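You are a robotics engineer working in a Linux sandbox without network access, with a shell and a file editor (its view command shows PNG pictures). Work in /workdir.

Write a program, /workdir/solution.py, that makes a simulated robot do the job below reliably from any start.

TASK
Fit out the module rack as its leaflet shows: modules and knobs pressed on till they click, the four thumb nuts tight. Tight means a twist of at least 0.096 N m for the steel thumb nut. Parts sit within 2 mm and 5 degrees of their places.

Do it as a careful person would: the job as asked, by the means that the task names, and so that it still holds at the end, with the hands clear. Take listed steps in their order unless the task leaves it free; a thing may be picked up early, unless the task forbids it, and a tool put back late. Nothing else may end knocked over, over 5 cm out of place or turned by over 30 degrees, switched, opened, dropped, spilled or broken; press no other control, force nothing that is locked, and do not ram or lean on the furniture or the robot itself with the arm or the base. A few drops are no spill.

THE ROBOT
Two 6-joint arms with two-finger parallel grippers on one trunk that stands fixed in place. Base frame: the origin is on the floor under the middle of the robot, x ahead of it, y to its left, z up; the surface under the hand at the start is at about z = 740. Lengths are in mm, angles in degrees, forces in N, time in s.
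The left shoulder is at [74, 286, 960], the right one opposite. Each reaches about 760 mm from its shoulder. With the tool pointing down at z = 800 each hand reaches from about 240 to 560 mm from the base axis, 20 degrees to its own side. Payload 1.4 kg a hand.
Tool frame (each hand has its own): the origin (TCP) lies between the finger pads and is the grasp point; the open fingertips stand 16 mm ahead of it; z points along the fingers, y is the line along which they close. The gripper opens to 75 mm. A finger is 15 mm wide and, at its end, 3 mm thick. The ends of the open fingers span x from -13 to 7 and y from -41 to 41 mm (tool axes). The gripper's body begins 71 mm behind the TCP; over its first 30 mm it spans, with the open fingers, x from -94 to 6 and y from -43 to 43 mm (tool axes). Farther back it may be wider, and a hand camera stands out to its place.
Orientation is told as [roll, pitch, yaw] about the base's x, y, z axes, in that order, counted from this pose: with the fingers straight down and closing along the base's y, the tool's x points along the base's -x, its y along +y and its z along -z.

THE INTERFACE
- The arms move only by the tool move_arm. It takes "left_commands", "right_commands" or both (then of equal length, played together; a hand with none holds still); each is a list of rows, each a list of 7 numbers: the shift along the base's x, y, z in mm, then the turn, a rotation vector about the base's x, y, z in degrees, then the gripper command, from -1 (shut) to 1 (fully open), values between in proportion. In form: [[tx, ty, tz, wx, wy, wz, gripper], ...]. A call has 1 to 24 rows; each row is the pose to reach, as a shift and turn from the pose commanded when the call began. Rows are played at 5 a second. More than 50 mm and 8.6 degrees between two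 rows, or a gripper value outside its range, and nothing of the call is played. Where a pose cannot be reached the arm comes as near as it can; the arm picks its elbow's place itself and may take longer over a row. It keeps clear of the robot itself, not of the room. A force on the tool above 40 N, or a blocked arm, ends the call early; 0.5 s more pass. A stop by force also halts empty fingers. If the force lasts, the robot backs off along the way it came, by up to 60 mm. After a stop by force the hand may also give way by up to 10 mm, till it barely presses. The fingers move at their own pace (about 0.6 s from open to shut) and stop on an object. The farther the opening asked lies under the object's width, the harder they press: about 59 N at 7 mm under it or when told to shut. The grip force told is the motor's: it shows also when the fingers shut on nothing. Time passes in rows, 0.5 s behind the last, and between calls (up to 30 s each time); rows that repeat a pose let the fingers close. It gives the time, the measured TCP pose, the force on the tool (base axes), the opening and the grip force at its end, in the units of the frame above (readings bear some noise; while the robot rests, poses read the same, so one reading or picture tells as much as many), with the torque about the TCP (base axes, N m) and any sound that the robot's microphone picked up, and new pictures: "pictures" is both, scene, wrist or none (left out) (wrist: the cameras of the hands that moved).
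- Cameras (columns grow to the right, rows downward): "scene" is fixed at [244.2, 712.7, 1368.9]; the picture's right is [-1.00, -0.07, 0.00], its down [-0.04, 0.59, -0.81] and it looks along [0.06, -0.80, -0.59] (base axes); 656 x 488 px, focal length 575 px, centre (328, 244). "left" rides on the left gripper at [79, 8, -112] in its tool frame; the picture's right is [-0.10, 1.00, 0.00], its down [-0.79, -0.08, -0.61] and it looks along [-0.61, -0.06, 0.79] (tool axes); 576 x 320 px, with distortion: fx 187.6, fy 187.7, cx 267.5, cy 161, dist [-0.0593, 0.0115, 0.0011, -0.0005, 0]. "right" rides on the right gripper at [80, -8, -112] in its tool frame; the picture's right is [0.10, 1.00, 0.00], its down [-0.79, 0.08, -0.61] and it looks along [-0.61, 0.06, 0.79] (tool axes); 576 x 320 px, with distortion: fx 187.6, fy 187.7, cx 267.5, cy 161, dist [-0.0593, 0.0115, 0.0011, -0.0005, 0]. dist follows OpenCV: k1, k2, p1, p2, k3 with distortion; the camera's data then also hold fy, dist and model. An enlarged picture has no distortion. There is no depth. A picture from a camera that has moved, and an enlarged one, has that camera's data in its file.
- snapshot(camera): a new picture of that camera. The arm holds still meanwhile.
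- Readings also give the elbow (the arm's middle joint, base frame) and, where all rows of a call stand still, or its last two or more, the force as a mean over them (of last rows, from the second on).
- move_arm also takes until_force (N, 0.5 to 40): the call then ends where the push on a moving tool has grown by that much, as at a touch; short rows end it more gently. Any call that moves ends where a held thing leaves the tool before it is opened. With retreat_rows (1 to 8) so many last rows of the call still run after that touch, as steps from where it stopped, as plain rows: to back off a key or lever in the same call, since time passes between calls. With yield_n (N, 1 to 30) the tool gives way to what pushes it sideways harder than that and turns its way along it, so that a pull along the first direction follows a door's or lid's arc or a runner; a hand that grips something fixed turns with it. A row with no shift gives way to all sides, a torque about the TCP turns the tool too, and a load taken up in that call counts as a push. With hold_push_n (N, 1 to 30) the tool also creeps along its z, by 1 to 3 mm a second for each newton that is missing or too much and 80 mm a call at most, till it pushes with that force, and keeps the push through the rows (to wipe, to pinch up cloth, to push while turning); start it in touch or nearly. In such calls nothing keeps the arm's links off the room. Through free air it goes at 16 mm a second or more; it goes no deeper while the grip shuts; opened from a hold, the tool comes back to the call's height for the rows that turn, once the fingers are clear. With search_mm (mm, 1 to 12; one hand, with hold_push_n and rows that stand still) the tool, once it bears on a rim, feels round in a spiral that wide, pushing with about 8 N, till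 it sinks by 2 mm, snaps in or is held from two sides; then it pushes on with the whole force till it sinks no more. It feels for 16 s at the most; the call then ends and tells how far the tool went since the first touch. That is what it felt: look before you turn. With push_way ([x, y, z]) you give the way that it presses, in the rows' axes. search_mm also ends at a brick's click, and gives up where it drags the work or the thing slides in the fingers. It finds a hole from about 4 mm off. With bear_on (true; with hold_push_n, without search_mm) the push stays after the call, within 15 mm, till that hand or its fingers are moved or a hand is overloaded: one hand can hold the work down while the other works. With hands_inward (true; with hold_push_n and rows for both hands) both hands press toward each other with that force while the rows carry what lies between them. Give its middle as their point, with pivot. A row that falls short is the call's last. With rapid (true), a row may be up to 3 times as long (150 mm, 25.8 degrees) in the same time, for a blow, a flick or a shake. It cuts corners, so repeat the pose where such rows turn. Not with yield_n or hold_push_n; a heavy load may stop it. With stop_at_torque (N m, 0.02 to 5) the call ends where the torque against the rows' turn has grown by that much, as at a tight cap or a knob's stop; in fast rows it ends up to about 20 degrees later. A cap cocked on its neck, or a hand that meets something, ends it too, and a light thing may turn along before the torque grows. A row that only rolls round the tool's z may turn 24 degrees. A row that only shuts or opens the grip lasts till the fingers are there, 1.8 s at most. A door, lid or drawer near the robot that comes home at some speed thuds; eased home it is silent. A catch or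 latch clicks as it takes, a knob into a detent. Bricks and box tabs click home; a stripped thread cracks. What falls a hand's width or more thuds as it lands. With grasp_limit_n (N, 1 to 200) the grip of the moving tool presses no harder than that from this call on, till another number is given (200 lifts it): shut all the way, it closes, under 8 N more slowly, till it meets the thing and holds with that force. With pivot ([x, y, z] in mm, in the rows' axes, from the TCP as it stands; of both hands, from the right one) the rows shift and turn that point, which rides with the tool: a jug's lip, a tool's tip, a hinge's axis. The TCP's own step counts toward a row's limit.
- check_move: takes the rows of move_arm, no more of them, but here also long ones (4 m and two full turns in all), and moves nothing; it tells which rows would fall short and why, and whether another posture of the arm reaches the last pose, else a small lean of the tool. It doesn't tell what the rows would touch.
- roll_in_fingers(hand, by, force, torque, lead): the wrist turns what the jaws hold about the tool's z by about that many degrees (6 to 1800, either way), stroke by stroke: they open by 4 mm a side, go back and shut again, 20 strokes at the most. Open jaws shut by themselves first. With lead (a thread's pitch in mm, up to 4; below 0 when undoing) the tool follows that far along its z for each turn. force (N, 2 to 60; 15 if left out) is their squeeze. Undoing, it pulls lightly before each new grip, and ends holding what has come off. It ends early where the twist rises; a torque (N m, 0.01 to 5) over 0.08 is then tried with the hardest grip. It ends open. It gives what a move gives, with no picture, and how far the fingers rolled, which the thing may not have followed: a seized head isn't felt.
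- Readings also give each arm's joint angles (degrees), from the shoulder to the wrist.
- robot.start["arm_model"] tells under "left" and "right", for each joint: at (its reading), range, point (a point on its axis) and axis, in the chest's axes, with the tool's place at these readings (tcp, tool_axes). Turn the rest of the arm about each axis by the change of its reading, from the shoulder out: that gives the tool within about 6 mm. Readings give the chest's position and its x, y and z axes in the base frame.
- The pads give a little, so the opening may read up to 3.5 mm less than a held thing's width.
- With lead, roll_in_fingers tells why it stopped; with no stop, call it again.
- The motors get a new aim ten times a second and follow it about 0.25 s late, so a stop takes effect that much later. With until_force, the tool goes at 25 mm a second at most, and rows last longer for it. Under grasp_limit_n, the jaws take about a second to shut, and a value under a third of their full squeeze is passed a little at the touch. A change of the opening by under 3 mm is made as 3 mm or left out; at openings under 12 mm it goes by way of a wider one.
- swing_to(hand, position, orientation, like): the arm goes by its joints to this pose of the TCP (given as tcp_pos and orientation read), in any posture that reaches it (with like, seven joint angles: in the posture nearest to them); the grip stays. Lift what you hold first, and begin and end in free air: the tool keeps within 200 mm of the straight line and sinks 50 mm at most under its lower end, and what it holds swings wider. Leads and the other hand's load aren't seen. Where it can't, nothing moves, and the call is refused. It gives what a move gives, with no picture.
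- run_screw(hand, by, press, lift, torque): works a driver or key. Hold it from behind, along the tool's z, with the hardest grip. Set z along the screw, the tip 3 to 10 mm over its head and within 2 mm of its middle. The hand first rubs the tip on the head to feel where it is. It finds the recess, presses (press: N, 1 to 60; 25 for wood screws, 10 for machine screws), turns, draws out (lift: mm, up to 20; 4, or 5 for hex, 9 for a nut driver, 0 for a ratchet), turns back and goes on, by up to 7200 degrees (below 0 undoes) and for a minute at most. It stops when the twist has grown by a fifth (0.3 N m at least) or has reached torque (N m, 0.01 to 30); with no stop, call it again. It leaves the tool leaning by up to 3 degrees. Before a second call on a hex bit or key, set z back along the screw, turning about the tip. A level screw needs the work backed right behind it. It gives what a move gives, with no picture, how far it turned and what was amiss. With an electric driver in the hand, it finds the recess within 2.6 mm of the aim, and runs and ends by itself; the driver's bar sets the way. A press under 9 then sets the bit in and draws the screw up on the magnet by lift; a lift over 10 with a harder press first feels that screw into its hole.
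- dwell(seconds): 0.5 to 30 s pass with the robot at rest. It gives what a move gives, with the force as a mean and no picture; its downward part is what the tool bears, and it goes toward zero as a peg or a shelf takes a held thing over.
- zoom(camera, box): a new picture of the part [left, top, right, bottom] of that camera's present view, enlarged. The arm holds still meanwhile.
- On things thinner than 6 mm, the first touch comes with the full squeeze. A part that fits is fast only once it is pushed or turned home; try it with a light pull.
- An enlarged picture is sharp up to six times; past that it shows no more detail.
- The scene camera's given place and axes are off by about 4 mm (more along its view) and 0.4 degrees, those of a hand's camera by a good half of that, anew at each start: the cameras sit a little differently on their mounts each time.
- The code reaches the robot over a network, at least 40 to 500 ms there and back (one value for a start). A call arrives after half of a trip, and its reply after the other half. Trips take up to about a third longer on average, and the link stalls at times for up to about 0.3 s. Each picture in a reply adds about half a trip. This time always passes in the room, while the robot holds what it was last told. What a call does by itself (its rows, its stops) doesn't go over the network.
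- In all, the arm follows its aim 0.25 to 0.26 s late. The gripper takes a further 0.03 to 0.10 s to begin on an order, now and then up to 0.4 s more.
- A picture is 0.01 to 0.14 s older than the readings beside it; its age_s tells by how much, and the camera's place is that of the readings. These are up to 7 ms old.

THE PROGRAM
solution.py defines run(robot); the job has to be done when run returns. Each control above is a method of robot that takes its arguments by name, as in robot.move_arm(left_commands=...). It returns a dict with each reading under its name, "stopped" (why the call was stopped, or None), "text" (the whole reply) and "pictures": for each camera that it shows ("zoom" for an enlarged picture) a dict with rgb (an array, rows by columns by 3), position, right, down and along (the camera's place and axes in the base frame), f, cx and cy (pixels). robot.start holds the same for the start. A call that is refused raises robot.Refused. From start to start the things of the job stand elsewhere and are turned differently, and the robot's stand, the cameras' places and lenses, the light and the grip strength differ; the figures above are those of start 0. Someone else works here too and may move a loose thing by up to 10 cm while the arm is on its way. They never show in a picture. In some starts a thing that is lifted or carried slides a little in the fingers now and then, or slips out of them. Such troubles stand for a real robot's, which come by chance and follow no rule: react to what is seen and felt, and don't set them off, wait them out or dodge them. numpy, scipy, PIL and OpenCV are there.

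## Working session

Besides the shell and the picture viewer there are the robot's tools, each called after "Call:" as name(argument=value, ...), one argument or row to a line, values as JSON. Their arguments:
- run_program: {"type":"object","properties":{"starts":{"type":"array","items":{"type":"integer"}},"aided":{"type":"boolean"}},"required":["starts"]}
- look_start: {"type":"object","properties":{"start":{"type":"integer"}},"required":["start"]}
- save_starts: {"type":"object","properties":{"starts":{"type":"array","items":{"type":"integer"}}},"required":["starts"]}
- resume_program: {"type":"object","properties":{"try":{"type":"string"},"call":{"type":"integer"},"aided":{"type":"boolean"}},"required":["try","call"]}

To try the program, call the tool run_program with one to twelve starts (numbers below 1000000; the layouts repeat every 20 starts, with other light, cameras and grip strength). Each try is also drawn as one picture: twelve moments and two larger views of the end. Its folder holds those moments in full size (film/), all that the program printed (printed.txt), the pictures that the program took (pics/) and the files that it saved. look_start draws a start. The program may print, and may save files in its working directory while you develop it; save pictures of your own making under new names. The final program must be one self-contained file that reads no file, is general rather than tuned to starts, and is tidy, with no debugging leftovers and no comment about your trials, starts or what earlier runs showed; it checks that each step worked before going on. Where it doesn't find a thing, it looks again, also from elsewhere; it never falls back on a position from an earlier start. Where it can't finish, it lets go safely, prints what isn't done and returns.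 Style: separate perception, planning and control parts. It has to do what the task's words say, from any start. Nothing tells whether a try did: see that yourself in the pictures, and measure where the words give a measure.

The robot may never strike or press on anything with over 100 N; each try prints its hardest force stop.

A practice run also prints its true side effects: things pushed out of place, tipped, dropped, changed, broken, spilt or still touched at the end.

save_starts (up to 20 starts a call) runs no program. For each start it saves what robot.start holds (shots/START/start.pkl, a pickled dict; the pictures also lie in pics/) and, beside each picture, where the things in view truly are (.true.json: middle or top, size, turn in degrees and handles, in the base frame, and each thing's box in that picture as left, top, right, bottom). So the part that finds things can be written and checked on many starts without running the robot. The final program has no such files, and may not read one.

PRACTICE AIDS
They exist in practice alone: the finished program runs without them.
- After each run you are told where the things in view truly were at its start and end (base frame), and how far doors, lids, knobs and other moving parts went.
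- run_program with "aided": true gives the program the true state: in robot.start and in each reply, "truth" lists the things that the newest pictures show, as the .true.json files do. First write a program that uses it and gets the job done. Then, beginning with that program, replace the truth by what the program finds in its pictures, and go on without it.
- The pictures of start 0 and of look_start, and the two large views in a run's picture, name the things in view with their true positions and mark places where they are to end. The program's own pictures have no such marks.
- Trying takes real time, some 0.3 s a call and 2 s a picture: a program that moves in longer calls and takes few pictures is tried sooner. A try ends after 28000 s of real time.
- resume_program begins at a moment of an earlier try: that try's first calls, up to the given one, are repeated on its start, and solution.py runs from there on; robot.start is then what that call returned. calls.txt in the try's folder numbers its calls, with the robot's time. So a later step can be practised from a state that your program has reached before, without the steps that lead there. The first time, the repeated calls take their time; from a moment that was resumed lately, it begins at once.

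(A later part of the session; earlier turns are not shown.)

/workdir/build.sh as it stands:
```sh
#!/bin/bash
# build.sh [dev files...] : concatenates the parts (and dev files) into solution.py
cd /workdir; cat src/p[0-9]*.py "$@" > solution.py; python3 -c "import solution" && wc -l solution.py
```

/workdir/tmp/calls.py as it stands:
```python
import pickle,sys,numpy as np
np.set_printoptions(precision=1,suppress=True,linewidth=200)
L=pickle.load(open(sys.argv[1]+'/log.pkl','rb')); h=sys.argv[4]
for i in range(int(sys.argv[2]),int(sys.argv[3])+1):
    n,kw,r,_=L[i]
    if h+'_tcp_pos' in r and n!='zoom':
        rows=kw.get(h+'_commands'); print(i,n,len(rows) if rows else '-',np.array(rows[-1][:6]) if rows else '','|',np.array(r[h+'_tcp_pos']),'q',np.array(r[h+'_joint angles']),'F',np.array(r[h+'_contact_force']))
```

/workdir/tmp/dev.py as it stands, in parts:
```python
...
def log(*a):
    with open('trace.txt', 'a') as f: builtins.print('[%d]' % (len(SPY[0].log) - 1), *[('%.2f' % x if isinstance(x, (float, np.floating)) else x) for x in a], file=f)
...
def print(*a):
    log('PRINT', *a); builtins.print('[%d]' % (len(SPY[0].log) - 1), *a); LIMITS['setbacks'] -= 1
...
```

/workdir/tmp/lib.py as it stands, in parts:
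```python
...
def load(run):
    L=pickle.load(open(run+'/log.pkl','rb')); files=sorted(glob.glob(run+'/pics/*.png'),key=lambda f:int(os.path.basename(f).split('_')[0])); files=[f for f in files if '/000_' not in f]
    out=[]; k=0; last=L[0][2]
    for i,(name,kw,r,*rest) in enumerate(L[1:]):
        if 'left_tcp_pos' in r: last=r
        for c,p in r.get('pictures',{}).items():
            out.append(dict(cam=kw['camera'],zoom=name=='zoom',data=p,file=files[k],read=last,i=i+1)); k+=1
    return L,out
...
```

```bash
cd /workdir && python3 tmp/calls.py runs/042_start350 94 99 right; python3 tmp/calls.py runs/042_start350 911 916 right; python3 tmp/calls.py runs/042_start353 165 170 right; python3 - <<'EOF'
import pickle
L=pickle.load(open('/workdir/runs/042_start350/log.pkl','rb'))
print(L[97][1]); print({k:v for k,v in L[97][2].items() if 'left' not in k})
EOF
grep -l "can't take" runs/03[3-7]_start*/trace.txt
```

```text
94 move_arm 10 [ -1.6   0.2 -39.2  -0.7   1.3  -0.3] | [558.   37.5 883.4] q [ 39.4  52.    0.   60.3  27.5 117.2  31.2] F [0.3 0.3 0.8]
95 move_arm 8 [ -1.5   1.9 -31.1  -0.1   0.1   0.2] | [556.9  38.7 851.9] q [ 39.6  53.8   0.   64.3  21.8 117.2  31.2] F [0.5 0.6 0.4]
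96 move_arm 5 [-16.3  -6.1 -23.2  -2.5   4.8   1.4] | [554.7  38.9 845.3] q [ 39.7  54.4   0.   64.3  21.7 117.   31.3] F [-2.7 -3.2  0.8]
97 move_arm 4 [0. 0. 0. 0. 0. 0.] | [555.6  38.3 846.1] q [ 39.6  54.3   0.   64.3  21.7 117.1  31.3] F [ 0.7 -0.7 -0.6]
98 move_arm 8 [ 1.6 -1.6 42.9  0.4 -0.6 -0. ] | [543.9  30.8 858.5] q [ 39.7  50.4   0.   68.3  22.5 116.7  31.4] F [-0.4 -0.5 -3.4]
99 swing_to -  | [544.   30.3 857.5] q [ 39.6  50.4   0.   68.4  22.4 116.7  31.3] F [2.1 2.9 0.6]
911 move_arm 7 [-0.3 -0.3  0.   0.   0.  -0.5] | [532.5 -48.6 839.5] q [28.3 52.7  0.  60.9 42.6 90.7 -1.1] F [3.2 2.  2.1]
912 move_arm 5 [-9.   1.  -8.6 -0.6  2.2  0.5] | [531.  -47.  838.9] q [28.5 52.9  0.  60.5 43.1 90.6 -1. ] F [-6.7 -4.   2.3]
913 move_arm 4 [0. 0. 0. 0. 0. 0.] | [531.6 -46.8 839.8] q [28.5 52.8  0.  60.4 43.1 90.6 -1. ] F [-0.4 -0.6  0.2]
914 move_arm 8 [ 2.1 -0.6 40.4  0.4 -0.7 -0. ] | [521.1 -53.6 848.9] q [28.4 49.7  0.  64.  43.5 90.6 -1. ] F [-0.7 -0.2 -2.2]
915 swing_to -  | [520.9 -53.3 848.5] q [28.4 49.7  0.  64.  43.4 90.6 -1. ] F [4.4 3.  1.3]
916 move_arm 8 [ 1.8 -0.2 29.1  0.3 -0.6 -0. ] | [521.5 -54.2 868.2] q [28.3 49.6  0.  59.6 48.4 90.6 -1.1] F [-1.6 -0.4 -2.1]
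165 move_arm 10 [  0.2   2.7 -14.3   0.7  -1.4   0.1] | [470.8  96.3 874.8] q [ 48.3  56.1   0.   49.   48.  114.7  41.6] F [ 9.6 10.2 -0.6]
166 move_arm 6 [ -3.6   0.5 -43.   -1.2   0.7   0.1] | [468.7  98.6 848.9] q [ 48.7  56.5   0.   54.3  42.1 115.   41.9] F [0.7 0.2 1.5]
167 move_arm 5 [-12.2  -8.  -17.   -2.4   3.6   0.9] | [468.7  98.4 847.9] q [ 48.6  56.5   0.   54.5  41.9 114.8  41.8] F [0.5 1.2 2.7]
168 move_arm 4 [0. 0. 0. 0. 0. 0.] | [469.2  97.9 848.2] q [ 48.6  56.4   0.   54.7  41.8 115.   41.8] F [4.6 6.3 0.4]
169 move_arm 8 [ 2.  -1.  40.5  0.5 -0.5 -0. ] | [458.7  89.4 857.7] q [ 48.6  52.2   0.   60.   41.  114.3  41.9] F [ 1.  -0.5 -2.3]
170 swing_to -  | [458.5  89.8 856.7] q [ 48.6  52.3   0.   60.1  40.9 114.3  41.9] F [-0.6 -0.2 -0.3]
{'right_commands': [[0.0, 0.0, 0.0, 0.0, 0.0, 0.0, -0.07733333333333325], [0.0, 0.0, 0.0, 0.0, 0.0, 0.0, -0.07733333333333325], [0.0, 0.0, 0.0, 0.0, 0.0, 0.0, -0.07733333333333325], [0.0, 0.0, 0.0, 0.0, 0.0, 0.0, -0.07733333333333325]], 'grasp_limit_n': 200.0}
{'stopped': None, 'clock': 237.5, 'right_tcp_pos': [555.6, 38.3, 846.1], 'right_orientation': [2.7, -46.7, -2.8], 'right_contact_force': [0.7, -0.7, -0.6], 'right_mean force': [0.3, 0.38, -0.35], 'right_moment': [0.03, 0.01, -0.03], 'right_opening': 34.4, 'right_grip_force': 0.1, 'right_joint angles': [39.6, 54.3, 0.0, 64.3, 21.7, 117.1, 31.3], 'right_elbow': [241.0, -150.1, 1113.9], 'right hand out of reach, approached as far as the arm can': "row 1 (row 1: the arm can't take that pose from this posture; short by 0.0 mm and 4.0 degrees)", "right joints allow a turn about the tool's z of": [80.0, -150.0], 'chest position': [0.1, 0.1, 960.0], 'chest axes': [[1.0, 0.0, 0.0], [0.0, 1.0, 0.0], [0.0, 0.0, 1.0]], 'pictures': {}}
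```

```bash
cd /workdir && ./build.sh tmp/dev.py
```

```text
3069 solution.py
```

Call:
run_program(
  starts=[360,362,364,367,369,370,371,372,373,374,375,377],
)

```text
start 360: the program ran to its end; ended at 2276 s after 972 calls; force stops 0; side effects: none; picture: runs/043_start360/film.png
truly, at the start (base frame, mm): red module middle [383.0, -290.0, 770.0], turned -109.0 degrees; large red knob middle [284.0, -206.0, 758.0], turned -75.0 degrees; small red knob middle [214.0, 119.0, 758.0], turned 132.0 degrees; steel thumb nut middle [256.0, 156.0, 756.0], turned -63.0 degrees; blue module middle [421.0, 140.0, 786.0], turned -90.0 degrees; large blue knob middle [297.0, 147.0, 758.0], turned 65.0 degrees; small blue knob middle [283.0, -324.0, 758.0], turned 140.0 degrees; steel thumb nut middle [253.0, 78.0, 756.0], turned -112.0 degrees; yellow module middle [421.0, -200.0, 786.0], turned -90.0 degrees; large yellow knob middle [288.0, -104.0, 758.0], turned 164.0 degrees; small yellow knob middle [291.0, -27.0, 758.0], turned -56.0 degrees; steel thumb nut middle [235.0, -85.0, 756.0], turned -152.0 degrees; green module middle [455.0, 242.0, 770.0], turned -28.0 degrees; large green knob middle [282.0, -271.0, 758.0], turned 132.0 degrees; small green knob middle [170.0, 267.0, 748.0], turned 85.0 degrees; steel thumb nut middle [226.0, -209.0, 756.0], turned 110.0 degrees
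truly, at the end (base frame, mm): red module middle [411.0, 34.0, 799.0], turned -90.0 degrees; large red knob middle [385.0, 34.0, 826.0], turned 22.0 degrees; small red knob middle [457.0, 33.0, 826.0], turned -146.0 degrees; steel thumb nut middle [351.0, 34.0, 822.0], turned 31.0 degrees; blue module middle [411.0, -8.0, 799.0], turned -90.0 degrees; large blue knob middle [385.0, -8.0, 826.0], turned 7.0 degrees; small blue knob middle [457.0, -8.0, 826.0], turned -157.0 degrees; steel thumb nut middle [351.0, -8.0, 822.0], turned -179.0 degrees; yellow module middle [411.0, -50.0, 799.0], turned -90.0 degrees; large yellow knob middle [385.0, -50.0, 826.0], turned 16.0 degrees; small yellow knob middle [457.0, -50.0, 826.0], turned -110.0 degrees; steel thumb nut middle [351.0, -50.0, 822.0], turned 153.0 degrees; green module middle [411.0, -92.0, 799.0], turned -90.0 degrees; large green knob middle [385.0, -92.0, 826.0], turned -167.0 degrees; small green knob middle [457.0, -92.0, 826.0], turned 41.0 degrees; steel thumb nut middle [351.0, -92.0, 822.0], turned 48.0 degrees
[972] The rack is fitted out.

start 362: the program ran to its end; ended at 2023 s after 944 calls; force stops 0; side effects: none; picture: runs/043_start362/film.png
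truly, at the start (base frame, mm): red module middle [471.0, -125.0, 786.0], turned -90.0 degrees; large red knob middle [310.0, 217.0, 758.0], turned 82.0 degrees; steel thumb nut middle [303.0, -19.0, 756.0], turned -49.0 degrees; blue module middle [471.0, 290.0, 786.0], turned -90.0 degrees; large blue knob middle [357.0, 244.0, 758.0], turned -153.0 degrees; steel thumb nut middle [346.0, 288.0, 756.0], turned 71.0 degrees; yellow module middle [461.0, -35.0, 770.0], turned 87.0 degrees; large yellow knob middle [293.0, 265.0, 758.0], turned -148.0 degrees; small yellow knob middle [256.0, -31.0, 758.0], turned 145.0 degrees; steel thumb nut middle [577.0, 17.0, 749.0], turned -90.0 degrees; green module middle [432.0, 410.0, 770.0], turned -64.0 degrees; large green knob middle [358.0, -133.0, 758.0], turned -127.0 degrees; small green knob middle [555.0, 351.0, 758.0], turned -46.0 degrees; steel thumb nut middle [316.0, 123.0, 756.0], turned 97.0 degrees; module rack middle [461.0, 120.0, 787.0], turned -90.0 degrees; grey project board middle [401.0, 120.0, 745.0], turned -90.0 degrees
truly, at the end (base frame, mm): red module middle [462.0, 183.0, 799.0], turned -90.0 degrees; large red knob middle [436.0, 183.0, 826.0], turned 118.0 degrees; small red knob middle [508.0, 183.0, 826.0], turned 16.0 degrees; steel thumb nut middle [401.0, 99.0, 822.0], turned 20.0 degrees; blue module middle [461.0, 141.0, 799.0], turned -90.0 degrees; large blue knob middle [435.0, 141.0, 826.0], turned -118.0 degrees; small blue knob middle [507.0, 141.0, 826.0], turned 86.0 degrees; steel thumb nut middle [402.0, 183.0, 822.0], turned 167.0 degrees; yellow module middle [461.0, 99.0, 799.0], turned -90.0 degrees; large yellow knob middle [435.0, 99.0, 826.0], turned 132.0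 degrees; small yellow knob middle [507.0, 99.0, 826.0], turned -132.0 degrees; green module middle [461.0, 57.0, 799.0], turned -90.0 degrees; large green knob middle [435.0, 57.0, 826.0], turned -47.0 degrees; small green knob middle [507.0, 57.0, 826.0], turned -108.0 degrees; steel thumb nut middle [401.0, 141.0, 822.0], turned 60.0 degrees; tape tray middle [304.0, 575.0, 765.0], turned -90.0 degrees
[944] The rack is fitted out.

start 364: the program ran to its end; ended at 237 s after 101 calls; force stops 0; side effects: none; picture: runs/043_start364/film.png
truly, at the start (base frame, mm): red module middle [571.0, -225.0, 786.0], turned -90.0 degrees; large red knob middle [445.0, -172.0, 758.0], turned 114.0 degrees; small red knob middle [430.0, -34.0, 758.0], turned 125.0 degrees; steel thumb nut middle [394.0, 180.0, 756.0], turned -87.0 degrees; blue module middle [571.0, 190.0, 786.0], turned -90.0 degrees; large blue knob middle [384.0, 82.0, 758.0], turned -121.0 degrees; small blue knob middle [320.0, -240.0, 748.0], turned 91.0 degrees; steel thumb nut middle [387.0, 27.0, 756.0], turned 92.0 degrees; yellow module middle [571.0, -150.0, 786.0], turned -90.0 degrees; large yellow knob middle [440.0, 122.0, 758.0], turned 11.0 degrees; small yellow knob middle [453.0, 45.0, 758.0], turned -110.0 degrees; steel thumb nut middle [647.0, -104.0, 756.0], turned -43.0 degrees; green module middle [518.0, 259.0, 770.0], turned 104.0 degrees; large green knob middle [326.0, -129.0, 753.0], turned 72.0 degrees; small green knob middle [339.0, 139.0, 758.0], turned 25.0 degrees; steel thumb nut middle [588.0, -105.0, 756.0], turned 31.0 degrees
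truly, at the end (base frame, mm): red module middle [571.0, -225.0, 786.0], turned -90.0 degrees; large red knob middle [445.0, -172.0, 758.0], turned 114.0 degrees; small red knob middle [430.0, -34.0, 758.0], turned 125.0 degrees; steel thumb nut middle [394.0, 180.0, 756.0], turned -87.0 degrees; blue module middle [571.0, 190.0, 786.0], turned -90.0 degrees; large blue knob middle [384.0, 82.0, 758.0], turned -121.0 degrees; small blue knob middle [320.0, -240.0, 748.0], turned 91.0 degrees; steel thumb nut middle [387.0, 27.0, 756.0], turned 92.0 degrees; yellow module middle [571.0, -150.0, 786.0], turned -90.0 degrees; large yellow knob middle [440.0, 122.0, 758.0], turned 11.0 degrees; small yellow knob middle [453.0, 45.0, 758.0], turned -110.0 degrees; steel thumb nut middle [647.0, -104.0, 756.0], turned -43.0 degrees; green module middle [518.0, 259.0, 770.0], turned 104.0 degrees; large green knob middle [326.0, -129.0, 753.0], turned 72.0 degrees; small green knob middle [339.0, 139.0, 758.0], turned 25.0 degrees; steel thumb nut middle [588.0, -105.0, 756.0], turned 31.0 degrees
[34] Setback: the right hand does not see the rack.
[66] Setback: the right hand does not see the rack.
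[99] Setback: the right hand does not see the rack.
[101] Not done: module (red), module (blue), module (yellow), module (green), nut (red), nut (blue), nut (yellow), nut (green), large (red), large (blue), large (yellow), large (green), small (red), small (blue), small (yellow), small (green).

start 367: the program ran to its end; ended at 2808 s after 1111 calls; force stops 0; side effects: none; picture: runs/043_start367/film.png
truly, at the start (base frame, mm): red module middle [492.0, -219.0, 770.0], turned 90.0 degrees; large red knob middle [403.0, -107.0, 758.0], turned 1.0 degrees; small red knob middle [364.0, 102.0, 758.0], turned -2.0 degrees; steel thumb nut middle [335.0, 60.0, 756.0], turned 115.0 degrees; blue module middle [554.0, 177.0, 770.0], turned -106.0 degrees; large blue knob middle [638.0, 50.0, 751.0], turned 95.0 degrees; small blue knob middle [276.0, -84.0, 748.0], turned -156.0 degrees; steel thumb nut middle [403.0, 107.0, 756.0], turned -169.0 degrees; yellow module middle [521.0, -150.0, 786.0], turned -90.0 degrees; large yellow knob middle [361.0, -67.0, 758.0], turned 88.0 degrees; small yellow knob middle [308.0, -129.0, 758.0], turned 58.0 degrees; steel thumb nut middle [370.0, 18.0, 756.0], turned -178.0 degrees; green module middle [438.0, 280.0, 770.0], turned -91.0 degrees; large green knob middle [275.0, -46.0, 753.0], turned -93.0 degrees; small green knob middle [427.0, 333.0, 758.0], turned -141.0 degrees; steel thumb nut middle [409.0, -43.0, 756.0], turned -154.0 degrees
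truly, at the end (base frame, mm): red module middle [475.0, 85.0, 799.0], turned -89.0 degrees; large red knob middle [449.0, 84.0, 826.0], turned -32.0 degrees; small red knob middle [521.0, 86.0, 826.0], turned -18.0 degrees; steel thumb nut middle [415.0, 84.0, 822.0], turned 59.0 degrees; blue module middle [475.0, 43.0, 799.0], turned -89.0 degrees; large blue knob middle [449.0, 42.0, 826.0], turned -43.0 degrees; small blue knob middle [521.0, 44.0, 826.0], turned -108.0 degrees; steel thumb nut middle [416.0, 0.0, 822.0], turned -64.0 degrees; yellow module middle [476.0, 1.0, 799.0], turned -89.0 degrees; large yellow knob middle [450.0, 0.0, 826.0], turned 82.0 degrees; small yellow knob middle [522.0, 2.0, 826.0], turned 121.0 degrees; steel thumb nut middle [415.0, 42.0, 822.0], turned -85.0 degrees; green module middle [477.0, -41.0, 799.0], turned -89.0 degrees; large green knob middle [451.0, -41.0, 826.0], turned -158.0 degrees; small green knob middle [523.0, -40.0, 826.0], turned -101.0 degrees; steel thumb nut middle [417.0, -42.0, 822.0], turned -82.0 degrees
[249] Setback: the blue module has shifted in the fingers.
[1111] The rack is fitted out.

start 369: the program ran to its end; ended at 2419 s after 1003 calls; force stops 0; side effects: none; picture: runs/043_start369/film.png
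truly, at the start (base frame, mm): red module middle [521.0, -225.0, 786.0], turned -90.0 degrees; large red knob middle [382.0, -78.0, 758.0], turned -25.0 degrees; small red knob middle [373.0, 94.0, 758.0], turned -135.0 degrees; steel thumb nut middle [329.0, 172.0, 756.0], turned 126.0 degrees; blue module middle [521.0, 190.0, 786.0], turned -90.0 degrees; large blue knob middle [336.0, 220.0, 758.0], turned 90.0 degrees; small blue knob middle [414.0, -259.0, 758.0], turned 17.0 degrees; steel thumb nut middle [314.0, 17.0, 756.0], turned -87.0 degrees; yellow module middle [521.0, -150.0, 786.0], turned -90.0 degrees; large yellow knob middle [332.0, -144.0, 758.0], turned 168.0 degrees; small yellow knob middle [375.0, 29.0, 758.0], turned -37.0 degrees; steel thumb nut middle [405.0, -163.0, 756.0], turned -41.0 degrees; green module middle [545.0, 291.0, 770.0], turned -178.0 degrees; large green knob middle [615.0, -197.0, 758.0], turned -173.0 degrees; small green knob middle [284.0, 349.0, 748.0], turned -93.0 degrees; steel thumb nut middle [419.0, -128.0, 756.0], turned -91.0 degrees
truly, at the end (base frame, mm): red module middle [511.0, 83.0, 799.0], turned -90.0 degrees; large red knob middle [485.0, 84.0, 826.0], turned 9.0 degrees; small red knob middle [557.0, 83.0, 826.0], turned -75.0 degrees; steel thumb nut middle [451.0, 83.0, 822.0], turned 131.0 degrees; blue module middle [511.0, 41.0, 799.0], turned -90.0 degrees; large blue knob middle [485.0, 41.0, 826.0], turned 16.0 degrees; small blue knob middle [557.0, 41.0, 826.0], turned -33.0 degrees; steel thumb nut middle [451.0, 41.0, 822.0], turned -47.0 degrees; yellow module middle [511.0, -1.0, 799.0], turned -90.0 degrees; large yellow knob middle [485.0, -1.0, 826.0], turned -140.0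 degrees; small yellow knob middle [557.0, -1.0, 826.0], turned 43.0 degrees; steel thumb nut middle [451.0, -1.0, 822.0], turned -64.0 degrees; green module middle [511.0, -43.0, 799.0], turned -90.0 degrees; large green knob middle [485.0, -43.0, 826.0], turned -138.0 degrees; small green knob middle [557.0, -43.0, 826.0], turned 129.0 degrees; steel thumb nut middle [451.0, -43.0, 822.0], turned 57.0 degrees
[812] Setback: the green large knob does not find its seat.
[1003] The rack is fitted out.

start 370: the program ran to its end; ended at 4524 s after 1988 calls; force stops 0; side effects: none; picture: runs/043_start370/film.png
truly, at the start (base frame, mm): red module middle [571.0, -275.0, 786.0], turned -90.0 degrees; large red knob middle [375.0, 129.0, 758.0], turned -85.0 degrees; small red knob middle [454.0, 151.0, 758.0], turned 30.0 degrees; steel thumb nut middle [389.0, 81.0, 756.0], turned -147.0 degrees; blue module middle [571.0, 140.0, 786.0], turned -90.0 degrees; large blue knob middle [461.0, 106.0, 758.0], turned -139.0 degrees; small blue knob middle [310.0, -63.0, 748.0], turned 90.0 degrees; steel thumb nut middle [427.0, -29.0, 756.0], turned -102.0 degrees; yellow module middle [571.0, -200.0, 786.0], turned -90.0 degrees; large yellow knob middle [427.0, 18.0, 758.0], turned 66.0 degrees; small yellow knob middle [437.0, -74.0, 758.0], turned -120.0 degrees; steel thumb nut middle [520.0, 94.0, 756.0], turned -164.0 degrees; green module middle [502.0, 236.0, 770.0], turned 92.0 degrees; large green knob middle [311.0, -279.0, 751.0], turned -85.0 degrees; small green knob middle [356.0, 286.0, 758.0], turned -115.0 degrees; steel thumb nut middle [448.0, -188.0, 756.0], turned 78.0 degrees
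truly, at the end (base frame, mm): red module middle [563.0, 35.0, 799.0], turned -90.0 degrees; large red knob middle [377.0, 131.0, 758.0], turned -85.0 degrees; small red knob middle [456.0, 153.0, 758.0], turned 30.0 degrees; steel thumb nut middle [503.0, -6.0, 827.0], turned 79.0 degrees; blue module middle [563.0, -7.0, 799.0], turned -91.0 degrees; large blue knob middle [463.0, 108.0, 758.0], turned -139.0 degrees; small blue knob middle [310.0, -63.0, 748.0], turned 90.0 degrees; steel thumb nut middle [503.0, -48.0, 822.0], turned -120.0 degrees; yellow module middle [563.0, -49.0, 799.0], turned -91.0 degrees; large yellow knob middle [429.0, 20.0, 758.0], turned 66.0 degrees; small yellow knob middle [439.0, -72.0, 758.0], turned -120.0 degrees; steel thumb nut middle [503.0, 36.0, 822.0], turned -76.0 degrees; green module middle [562.0, -91.0, 799.0], turned -91.0 degrees; large green knob middle [311.0, -279.0, 751.0], turned -85.0 degrees; small green knob middle [358.0, 288.0, 758.0], turned -115.0 degrees; steel thumb nut middle [502.0, -90.0, 822.0], turned 37.0 degrees
[452] Setback: the thumb nut has shifted in the fingers.
[502] Setback: the thumb nut has shifted in the fingers.
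[602] Setback: the thumb nut has shifted in the fingers.
[705] Setback: the thumb nut does not find its seat.
[820] Setback: the thumb nut does not find its seat.
[925] Setback: the thumb nut does not find its seat.
[1052] Setback: the thumb nut has shifted in the fingers.
[1163] Setback: the thumb nut does not find its seat.
[1278] Setback: the thumb nut does not find its seat.
[1384] Setback: the thumb nut does not find its seat.
[1489] Setback: the thumb nut does not find its seat.
[1808] Setback: no hand can bring the thumb nut to its place.
[1905] Setback: the thumb nut is not to be seen.
ABORT

start 371: the program ran to its end; ended at 3544 s after 1406 calls; force stops 0; side effects: none; picture: runs/043_start371/film.png
truly, at the start (base frame, mm): red module middle [521.0, -325.0, 786.0], turned -90.0 degrees; large red knob middle [318.0, -180.0, 758.0], turned -84.0 degrees; small red knob middle [613.0, -29.0, 758.0], turned -103.0 degrees; steel thumb nut middle [377.0, -144.0, 756.0], turned -105.0 degrees; blue module middle [521.0, 90.0, 786.0], turned -90.0 degrees; large blue knob middle [428.0, 113.0, 758.0], turned 80.0 degrees; small blue knob middle [298.0, -113.0, 758.0], turned -170.0 degrees; steel thumb nut middle [611.0, 26.0, 756.0], turned 170.0 degrees; yellow module middle [513.0, -223.0, 770.0], turned 85.0 degrees; large yellow knob middle [407.0, -208.0, 758.0], turned 28.0 degrees; small yellow knob middle [359.0, -248.0, 758.0], turned 147.0 degrees; steel thumb nut middle [361.0, 104.0, 756.0], turned -136.0 degrees; green module middle [568.0, 178.0, 770.0], turned 54.0 degrees; large green knob middle [366.0, -303.0, 758.0], turned 96.0 degrees; small green knob middle [271.0, 102.0, 748.0], turned 104.0 degrees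; steel thumb nut middle [354.0, 0.0, 756.0], turned -54.0 degrees
truly, at the end (base frame, mm): red module middle [475.0, -20.0, 799.0], turned -91.0 degrees; large red knob middle [449.0, -20.0, 826.0], turned -28.0 degrees; small red knob middle [534.0, -23.0, 824.0], turned -109.0 degrees; steel thumb nut middle [413.0, -145.0, 822.0], turned -23.0 degrees; blue module middle [474.0, -62.0, 799.0], turned -91.0 degrees; large blue knob middle [448.0, -62.0, 826.0], turned 62.0 degrees; small blue knob middle [520.0, -63.0, 826.0], turned -80.0 degrees; steel thumb nut middle [414.0, -61.0, 822.0], turned -164.0 degrees; yellow module middle [474.0, -104.0, 799.0], turned -91.0 degrees; large yellow knob middle [448.0, -104.0, 826.0], turned 103.0 degrees; small yellow knob middle [519.0, -105.0, 826.0], turned 77.0 degrees; steel thumb nut middle [415.0, -19.0, 822.0], turned -102.0 degrees; green module middle [473.0, -146.0, 799.0], turned -91.0 degrees; large green knob middle [447.0, -146.0, 826.0], turned 165.0 degrees; small green knob middle [519.0, -147.0, 826.0], turned 150.0 degrees; steel thumb nut middle [414.0, -103.0, 822.0], turned -171.0 degrees
[836] Setback: the red small knob is not to be seen.
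[860] Setback: the red small knob is not to be seen.
[886] Setback: the red small knob is not to be seen.
[911] Setback: the red small knob is not to be seen.
[936] Setback: the red small knob is not to be seen.
[976] Setback: the red small knob is not to be seen.
[999] Setback: the red small knob is not to be seen.
[1031] Setback: the red small knob is not to be seen.
[1054] Setback: the red small knob is not to be seen.
[1089] Setback: the red small knob is not to be seen.
[1121] Setback: the red small knob is not to be seen.
[1275] Setback: the red small knob is not to be seen.
[1307] Setback: the red small knob is not to be seen.
[1366] Setback: the red small knob is not to be seen.
[1406] Setback: the red small knob is not to be seen.
ABORT

start 372: the program ran to its end; ended at 2430 s after 1026 calls; force stops 0; side effects: none; picture: runs/043_start372/film.png
truly, at the start (base frame, mm): red module middle [601.0, -302.0, 770.0], turned 74.0 degrees; large red knob middle [310.0, -28.0, 758.0], turned -176.0 degrees; small red knob middle [403.0, 15.0, 758.0], turned 175.0 degrees; steel thumb nut middle [351.0, -10.0, 756.0], turned 161.0 degrees; blue module middle [521.0, 140.0, 786.0], turned -90.0 degrees; large blue knob middle [350.0, 105.0, 758.0], turned 138.0 degrees; small blue knob middle [452.0, -296.0, 758.0], turned 149.0 degrees; steel thumb nut middle [614.0, 47.0, 756.0], turned -123.0 degrees; yellow module middle [538.0, -166.0, 770.0], turned -83.0 degrees; large yellow knob middle [615.0, -51.0, 758.0], turned 16.0 degrees; small yellow knob middle [314.0, 59.0, 758.0], turned -62.0 degrees; steel thumb nut middle [380.0, -226.0, 756.0], turned -97.0 degrees; green module middle [525.0, 250.0, 770.0], turned 151.0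 degrees; large green knob middle [399.0, -268.0, 758.0], turned 125.0 degrees; small green knob middle [374.0, 184.0, 758.0], turned -103.0 degrees; steel thumb nut middle [427.0, 108.0, 756.0], turned 7.0 degrees
truly, at the end (base frame, mm): red module middle [477.0, 28.0, 799.0], turned -91.0 degrees; large red knob middle [451.0, 29.0, 826.0], turned -175.0 degrees; small red knob middle [523.0, 27.0, 826.0], turned 114.0 degrees; steel thumb nut middle [415.0, -55.0, 822.0], turned -177.0 degrees; blue module middle [476.0, -14.0, 799.0], turned -91.0 degrees; large blue knob middle [450.0, -13.0, 826.0], turned 73.0 degrees; small blue knob middle [522.0, -15.0, 826.0], turned -85.0 degrees; steel thumb nut middle [416.0, -13.0, 822.0], turned -99.0 degrees; yellow module middle [475.0, -56.0, 799.0], turned -91.0 degrees; large yellow knob middle [449.0, -55.0, 826.0], turned -31.0 degrees; small yellow knob middle [521.0, -57.0, 826.0], turned -72.0 degrees; steel thumb nut middle [414.0, -97.0, 822.0], turned -46.0 degrees; green module middle [474.0, -98.0, 799.0], turned -91.0 degrees; large green knob middle [448.0, -97.0, 826.0], turned 14.0 degrees; small green knob middle [520.0, -99.0, 826.0], turned -103.0 degrees; steel thumb nut middle [417.0, 29.0, 822.0], turned -131.0 degrees
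[299] Setback: something keeps the fingers from the green module.
[318] Setback: the green module has shifted in the fingers.
[1026] The rack is fitted out.

start 373: the program ran to its end; ended at 2387 s after 1159 calls; force stops 0; side effects: none; picture: runs/043_start373/film.png
truly, at the start (base frame, mm): red module middle [521.0, -225.0, 786.0], turned -90.0 degrees; large red knob middle [406.0, 195.0, 758.0], turned -139.0 degrees; small red knob middle [408.0, 6.0, 758.0], turned -84.0 degrees; steel thumb nut middle [358.0, -1.0, 756.0], turned -5.0 degrees; blue module middle [521.0, 190.0, 786.0], turned -90.0 degrees; large blue knob middle [372.0, -107.0, 758.0], turned -127.0 degrees; small blue knob middle [265.0, -48.0, 748.0], turned -95.0 degrees; steel thumb nut middle [353.0, 131.0, 756.0], turned -26.0 degrees; yellow module middle [543.0, -127.0, 770.0], turned 92.0 degrees; large yellow knob middle [406.0, -154.0, 758.0], turned -108.0 degrees; small yellow knob middle [402.0, 85.0, 758.0], turned -63.0 degrees; green module middle [619.0, 301.0, 770.0], turned -11.0 degrees; large green knob middle [408.0, -208.0, 758.0], turned -124.0 degrees; small green knob middle [397.0, 361.0, 748.0], turned 180.0 degrees; steel thumb nut middle [358.0, 183.0, 756.0], turned 59.0 degrees; grey project board middle [451.0, 20.0, 745.0], turned -90.0 degrees
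truly, at the end (base frame, mm): red module middle [476.0, 88.0, 799.0], turned -89.0 degrees; large red knob middle [450.0, 88.0, 826.0], turned -149.0 degrees; small red knob middle [522.0, 89.0, 826.0], turned -115.0 degrees; steel thumb nut middle [416.0, 87.0, 822.0], turned 19.0 degrees; blue module middle [477.0, 46.0, 799.0], turned -89.0 degrees; large blue knob middle [451.0, 46.0, 826.0], turned -68.0 degrees; small blue knob middle [523.0, 47.0, 826.0], turned 79.0 degrees; steel thumb nut middle [418.0, 3.0, 822.0], turned 86.0 degrees; yellow module middle [478.0, 4.0, 799.0], turned -89.0 degrees; large yellow knob middle [452.0, 4.0, 826.0], turned 152.0 degrees; small yellow knob middle [524.0, 5.0, 826.0], turned 101.0 degrees; steel thumb nut middle [419.0, -39.0, 822.0], turned 93.0 degrees; green module middle [479.0, -38.0, 799.0], turned -88.0 degrees; large green knob middle [453.0, -38.0, 826.0], turned -163.0 degrees; small green knob middle [525.0, -36.0, 826.0], turned -19.0 degrees; steel thumb nut middle [417.0, 45.0, 822.0], turned 48.0 degrees
[902] Setback: the green large knob is not as it was last seen.
[1079] Setback: the green small knob has shifted in the fingers.
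[1159] The rack is fitted out.

start 374: the program ran to its end; ended at 2486 s after 1136 calls; force stops 0; side effects: none; picture: runs/043_start374/film.png
truly, at the start (base frame, mm): red module middle [521.0, -175.0, 786.0], turned -90.0 degrees; large red knob middle [339.0, 65.0, 758.0], turned -13.0 degrees; small red knob middle [351.0, 249.0, 758.0], turned 39.0 degrees; blue module middle [549.0, 233.0, 770.0], turned 78.0 degrees; large blue knob middle [400.0, 148.0, 758.0], turned -121.0 degrees; small blue knob middle [401.0, -137.0, 758.0], turned -64.0 degrees; steel thumb nut middle [394.0, 87.0, 756.0], turned -124.0 degrees; yellow module middle [521.0, -100.0, 786.0], turned -90.0 degrees; large yellow knob middle [328.0, 19.0, 758.0], turned 32.0 degrees; small yellow knob middle [314.0, -37.0, 758.0], turned -48.0 degrees; steel thumb nut middle [643.0, -72.0, 746.0], turned 41.0 degrees; green module middle [503.0, 364.0, 770.0], turned -72.0 degrees; large green knob middle [322.0, -139.0, 758.0], turned -61.0 degrees; small green knob middle [293.0, 255.0, 758.0], turned 88.0 degrees; steel thumb nut middle [425.0, -72.0, 756.0], turned 34.0 degrees; grey project board middle [451.0, 70.0, 745.0], turned -90.0 degrees
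truly, at the end (base frame, mm): red module middle [474.0, 136.0, 799.0], turned -89.0 degrees; large red knob middle [448.0, 135.0, 826.0], turned 60.0 degrees; small red knob middle [520.0, 136.0, 826.0], turned 138.0 degrees; steel thumb nut middle [414.0, 134.0, 822.0], turned -119.0 degrees; blue module middle [475.0, 94.0, 799.0], turned -89.0 degrees; large blue knob middle [449.0, 93.0, 826.0], turned 30.0 degrees; small blue knob middle [521.0, 94.0, 826.0], turned -43.0 degrees; steel thumb nut middle [416.0, 9.0, 822.0], turned 7.0 degrees; yellow module middle [475.0, 52.0, 799.0], turned -89.0 degrees; large yellow knob middle [449.0, 51.0, 826.0], turned 179.0 degrees; small yellow knob middle [521.0, 52.0, 826.0], turned 66.0 degrees; steel thumb nut middle [415.0, 51.0, 822.0], turned -163.0 degrees; green module middle [476.0, 10.0, 799.0], turned -89.0 degrees; large green knob middle [450.0, 9.0, 826.0], turned -11.0 degrees; small green knob middle [522.0, 10.0, 826.0], turned -6.0 degrees; steel thumb nut middle [415.0, 92.0, 822.0], turned 10.0 degrees
[1136] The rack is fitted out.

start 375: the program ran to its end; ended at 2373 s after 1126 calls; force stops 0; side effects: none; picture: runs/043_start375/film.png
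truly, at the start (base frame, mm): red module middle [522.0, -229.0, 770.0], turned -84.0 degrees; large red knob middle [560.0, -66.0, 758.0], turned 124.0 degrees; small red knob middle [458.0, 202.0, 758.0], turned -141.0 degrees; steel thumb nut middle [344.0, 63.0, 756.0], turned 17.0 degrees; blue module middle [435.0, 164.0, 770.0], turned -87.0 degrees; large blue knob middle [282.0, 186.0, 758.0], turned 86.0 degrees; small blue knob middle [372.0, -203.0, 758.0], turned 18.0 degrees; steel thumb nut middle [592.0, -7.0, 746.0], turned -136.0 degrees; yellow module middle [471.0, -150.0, 786.0], turned -90.0 degrees; large yellow knob middle [327.0, 19.0, 758.0], turned -75.0 degrees; small yellow knob middle [277.0, -81.0, 758.0], turned 24.0 degrees; steel thumb nut middle [390.0, 215.0, 756.0], turned 139.0 degrees; green module middle [478.0, 304.0, 770.0], turned -75.0 degrees; large green knob middle [257.0, -253.0, 758.0], turned -33.0 degrees; small green knob middle [216.0, 199.0, 748.0], turned -88.0 degrees; steel thumb nut middle [277.0, -12.0, 756.0], turned -50.0 degrees
truly, at the end (base frame, mm): red module middle [426.0, 85.0, 799.0], turned -89.0 degrees; large red knob middle [400.0, 85.0, 826.0], turned 128.0 degrees; small red knob middle [472.0, 86.0, 826.0], turned -67.0 degrees; steel thumb nut middle [367.0, 43.0, 822.0], turned 143.0 degrees; blue module middle [427.0, 43.0, 799.0], turned -89.0 degrees; large blue knob middle [401.0, 43.0, 826.0], turned 14.0 degrees; small blue knob middle [473.0, 44.0, 826.0], turned -52.0 degrees; steel thumb nut middle [368.0, -41.0, 822.0], turned -157.0 degrees; yellow module middle [427.0, 1.0, 799.0], turned -89.0 degrees; large yellow knob middle [401.0, 1.0, 826.0], turned -74.0 degrees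; small yellow knob middle [473.0, 2.0, 826.0], turned -103.0 degrees; steel thumb nut middle [366.0, 85.0, 822.0], turned -53.0 degrees; green module middle [428.0, -41.0, 799.0], turned -89.0 degrees; large green knob middle [402.0, -41.0, 826.0], turned 49.0 degrees; small green knob middle [474.0, -40.0, 826.0], turned -163.0 degrees; steel thumb nut middle [367.0, 1.0, 822.0], turned -37.0 degrees
[163] Setback: the right arm stopped: stopped in row 7 (right hand): the held thing left the tool; the commanded pose is now the measured one.
[1126] The rack is fitted out.

start 377: the program ran to its end; ended at 2683 s after 1048 calls; force stops 0; side effects: none; picture: runs/043_start377/film.png
truly, at the start (base frame, mm): red module middle [361.0, -241.0, 770.0], turned 169.0 degrees; large red knob middle [287.0, -128.0, 758.0], turned -78.0 degrees; small red knob middle [396.0, 90.0, 758.0], turned 175.0 degrees; steel thumb nut middle [330.0, 123.0, 756.0], turned 9.0 degrees; blue module middle [471.0, 140.0, 786.0], turned -90.0 degrees; large blue knob middle [257.0, -55.0, 758.0], turned -152.0 degrees; small blue knob middle [444.0, -319.0, 758.0], turned -3.0 degrees; steel thumb nut middle [349.0, -60.0, 756.0], turned -85.0 degrees; yellow module middle [471.0, -200.0, 786.0], turned -90.0 degrees; large yellow knob middle [260.0, 132.0, 758.0], turned -90.0 degrees; small yellow knob middle [583.0, -50.0, 748.0], turned 92.0 degrees; steel thumb nut middle [312.0, -29.0, 756.0], turned 28.0 degrees; green module middle [471.0, 215.0, 786.0], turned -90.0 degrees; large green knob middle [424.0, -249.0, 758.0], turned -170.0 degrees; small green knob middle [515.0, 277.0, 758.0], turned 8.0 degrees; steel thumb nut middle [579.0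, -224.0, 749.0], turned 92.0 degrees
truly, at the end (base frame, mm): red module middle [426.0, 39.0, 799.0], turned -88.0 degrees; large red knob middle [400.0, 38.0, 826.0], turned 2.0 degrees; small red knob middle [472.0, 40.0, 826.0], turned -46.0 degrees; steel thumb nut middle [366.0, 37.0, 822.0], turned -1.0 degrees; blue module middle [427.0, -3.0, 799.0], turned -88.0 degrees; large blue knob middle [401.0, -4.0, 826.0], turned 145.0 degrees; small blue knob middle [473.0, -2.0, 826.0], turned -58.0 degrees; steel thumb nut middle [368.0, -47.0, 822.0], turned -142.0 degrees; yellow module middle [428.0, -45.0, 799.0], turned -88.0 degrees; large yellow knob middle [402.0, -46.0, 826.0], turned -151.0 degrees; small yellow knob middle [474.0, -44.0, 826.0], turned 121.0 degrees; steel thumb nut middle [367.0, -5.0, 822.0], turned 171.0 degrees; green module middle [429.0, -87.0, 799.0], turned -88.0 degrees; large green knob middle [403.0, -88.0, 826.0], turned 99.0 degrees; small green knob middle [475.0, -85.0, 826.0], turned 1.0 degrees; steel thumb nut middle [369.0, -89.0, 822.0], turned -14.0 degrees
[145] Setback: the right arm stopped: stopped in row 7 (right hand): the held thing left the tool; the commanded pose is now the measured one.
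[1048] The rack is fitted out.
```

```bash
cd /workdir && head -60 runs/043_start364/trace.txt | cut -c1-170; sed -n 1,40p runs/043_start364/calls.txt | cut -c1-120
```

```text
[0]   find_rack False 0.66 [557.1  19.4 750.6] cpu 1.55
[3]   find_rack True 0.70 [559.9  27.6 742.9] cpu 0.23
[3]     see l f188 cam [ 0.6 -0.2 -0.7 -0.3 -0.1 -0. ] R0.71
[4]     see l f352 cam [ 4.8 -0.9  2.1  0.   0.3  0.1] R0.77 B0.58
[6]   find_rack True 0.64 [570.1  19.8 746.6] cpu 0.22
[6]     see l f188 cam [ 0.4 -0.5 -0.3 -0.1 -0.   0.1] R0.64 B0.58
[7]     see l f345 cam [ 1.   0.4  0.1 -0.   0.1  0. ] R0.72 B0.39
[9]   find_rack True 0.64 [570.8   9.2 751.3] cpu 0.22
[9]     see l f188 cam [ 0.7  1.2 -0.9 -0.1  0.   0.2] R0.65 B0.58
[10]     see l f346 cam [ 1.1  0.5  0.2 -0.   0.1 -0. ] R0.69 B0.56
[12]   find_rack True 0.71 [574.1  10.8 750.2] cpu 0.22
[12]     see l f188 cam [-0.1 -0.3 -0.5  0.1 -0.1  0.1] R0.73 B0.63
[13]     see l f346 cam [ 0.4 -0.4  1.1  0.1  0.2 -0. ] R0.75 B0.55
[17]   find_rack True 0.36 [559.4  31.  758.2] cpu 0.24
[17]   find_rack False 0.35 [559.6  31.2 757.9] cpu 0.98
[19]   find_rack True 0.38 [559.3  38.1 751.1] cpu 0.21
[19]   find_rack False 0.37 [558.8  38.  751.4] cpu 0.80
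[21]   find_rack True 0.38 [560.1  30.  752.6] cpu 0.23
[21]   find_rack False 0.39 [596.1 220.1 750.2] cpu 1.09
[24]   find_rack True 0.39 [561.7  34.3 753.5] cpu 0.26
[24]   find_rack False 0.39 [561.7  34.3 753.6] cpu 1.25
[26]   find_rack True 0.39 [558.1  28.1 756.7] cpu 0.22
[26]   find_rack False 0.39 [558.2  28.2 756.7] cpu 0.89
[28]   find_rack True 0.35 [553.8  36.2 751.1] cpu 0.22
[28]   find_rack False 0.35 [583.5 194.  764.9] cpu 1.07
[30]   find_rack True 0.42 [559.6  35.7 752.1] cpu 0.25
[30]   find_rack False 0.42 [559.5  35.7 752.1] cpu 1.15
[32]   find_rack True 0.40 [558.1  28.2 758.1] cpu 0.23
[32]   find_rack False 0.40 [558.1  28.2 758.1] cpu 0.96
[34]   find_rack True 0.38 [559.5  36.8 753.6] cpu 0.22
[34]   find_rack False 0.41 [539.6 221.1 748.9] cpu 0.96
[34] PRINT Setback: the right hand does not see the rack.
[34]   find_rack False 0.66 [557.1  19.4 750.6] cpu 1.51
[37]   find_rack True 0.70 [576.5  14.1 749.9] cpu 0.22
[37]     see l f188 cam [-0.5  0.7 -0.   0.   0.2 -0.2] R0.70 B0.65
[38]     see l f346 cam [-0.2  0.1  0.3  0.   0.1 -0. ] R0.75 B0.62
[40]   find_rack True 0.66 [573.2  12.7 750. ] cpu 0.22
[40]     see l f188 cam [ 0.1  1.3 -0.3 -0.2 -0.   0. ] R0.67 B0.64
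[41]     see l f344 cam [ 0.8  0.2  0.   0.   0.1 -0.1] R0.69 B0.65
[43]   find_rack True 0.70 [573.7  11.9 750.2] cpu 0.26
[43]     see l f188 cam [-0.   0.9  0.8  0.   0.1 -0.1] R0.72 B0.59
[44]     see l f346 cam [ 0.2  0.1 -0.1 -0.   0.  -0. ] R0.78 B0.38
[46]   find_rack True 0.62 [572.6  13.6 751.8] cpu 0.21
[46]     see l f188 cam [-0.5  0.1 -0.9  0.  -0.   0. ] R0.62 B0.50
[47]     see l f345 cam [ 0.3 -0.4  0.1  0.   0.   0.1] R0.68 B0.40
[50]   find_rack True 0.40 [557.1  28.7 758.1] cpu 0.21
[50]   find_rack False 0.40 [557.4  28.9 758.1] cpu 0.99
[52]   find_rack True 0.38 [557.   29.7 756.3] cpu 0.22
[52]   find_rack False 0.38 [557.   29.5 756.4] cpu 0.95
[54]   find_rack True 0.38 [559.1  29.2 757.2] cpu 0.23
[54]   find_rack False 0.38 [559.2  29.3 757.1] cpu 1.00
[56]   find_rack True 0.34 [557.2  34.5 756.4] cpu 0.21
[56]   find_rack False 0.32 [562.9  40.9 750. ] cpu 0.92
[58]   find_rack True 0.40 [555.3  33.5 757. ] cpu 0.21
[58]   find_rack False 0.35 [544.8  33.  751.5] cpu 0.83
[60]   find_rack True 0.38 [558.4  32.  757.3] cpu 0.24
[60]   find_rack False 0.38 [558.5  32.  757.2] cpu 1.09
[62]   find_rack True 0.39 [556.6  30.1 756.6] cpu 0.21
[62]   find_rack False 0.39 [556.6  30.  756.7] cpu 0.91
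[64]   find_rack True 0.38 [553.5  33.1 755.5] cpu 0.23
1 6.2 s move_arm
2 11.8 s move_arm
3 12.0 s snapshot
4 12.6 s zoom
5 15.8 s move_arm
6 16.0 s snapshot
7 16.6 s zoom
8 20.8 s move_arm
9 21.0 s snapshot
10 21.6 s zoom
11 25.0 s move_arm
12 25.2 s snapshot
13 25.8 s zoom
14 31.8 s move_arm
15 33.3 s move_arm
16 38.2 s move_arm
17 38.4 s snapshot
18 41.9 s move_arm
19 42.1 s snapshot
20 48.4 s move_arm
21 48.6 s snapshot
22 55.6 s move_arm
23 57.0 s move_arm
24 57.1 s snapshot
25 62.5 s move_arm
26 62.7 s snapshot
27 67.1 s move_arm
28 67.3 s snapshot
29 72.9 s move_arm
30 73.1 s snapshot
31 77.4 s move_arm
32 77.6 s snapshot
33 81.9 s move_arm
34 82.1 s snapshot
35 90.8 s move_arm
36 96.3 s move_arm
37 96.5 s snapshot
38 97.1 s zoom
39 102.5 s move_arm
40 102.7 s snapshot
```

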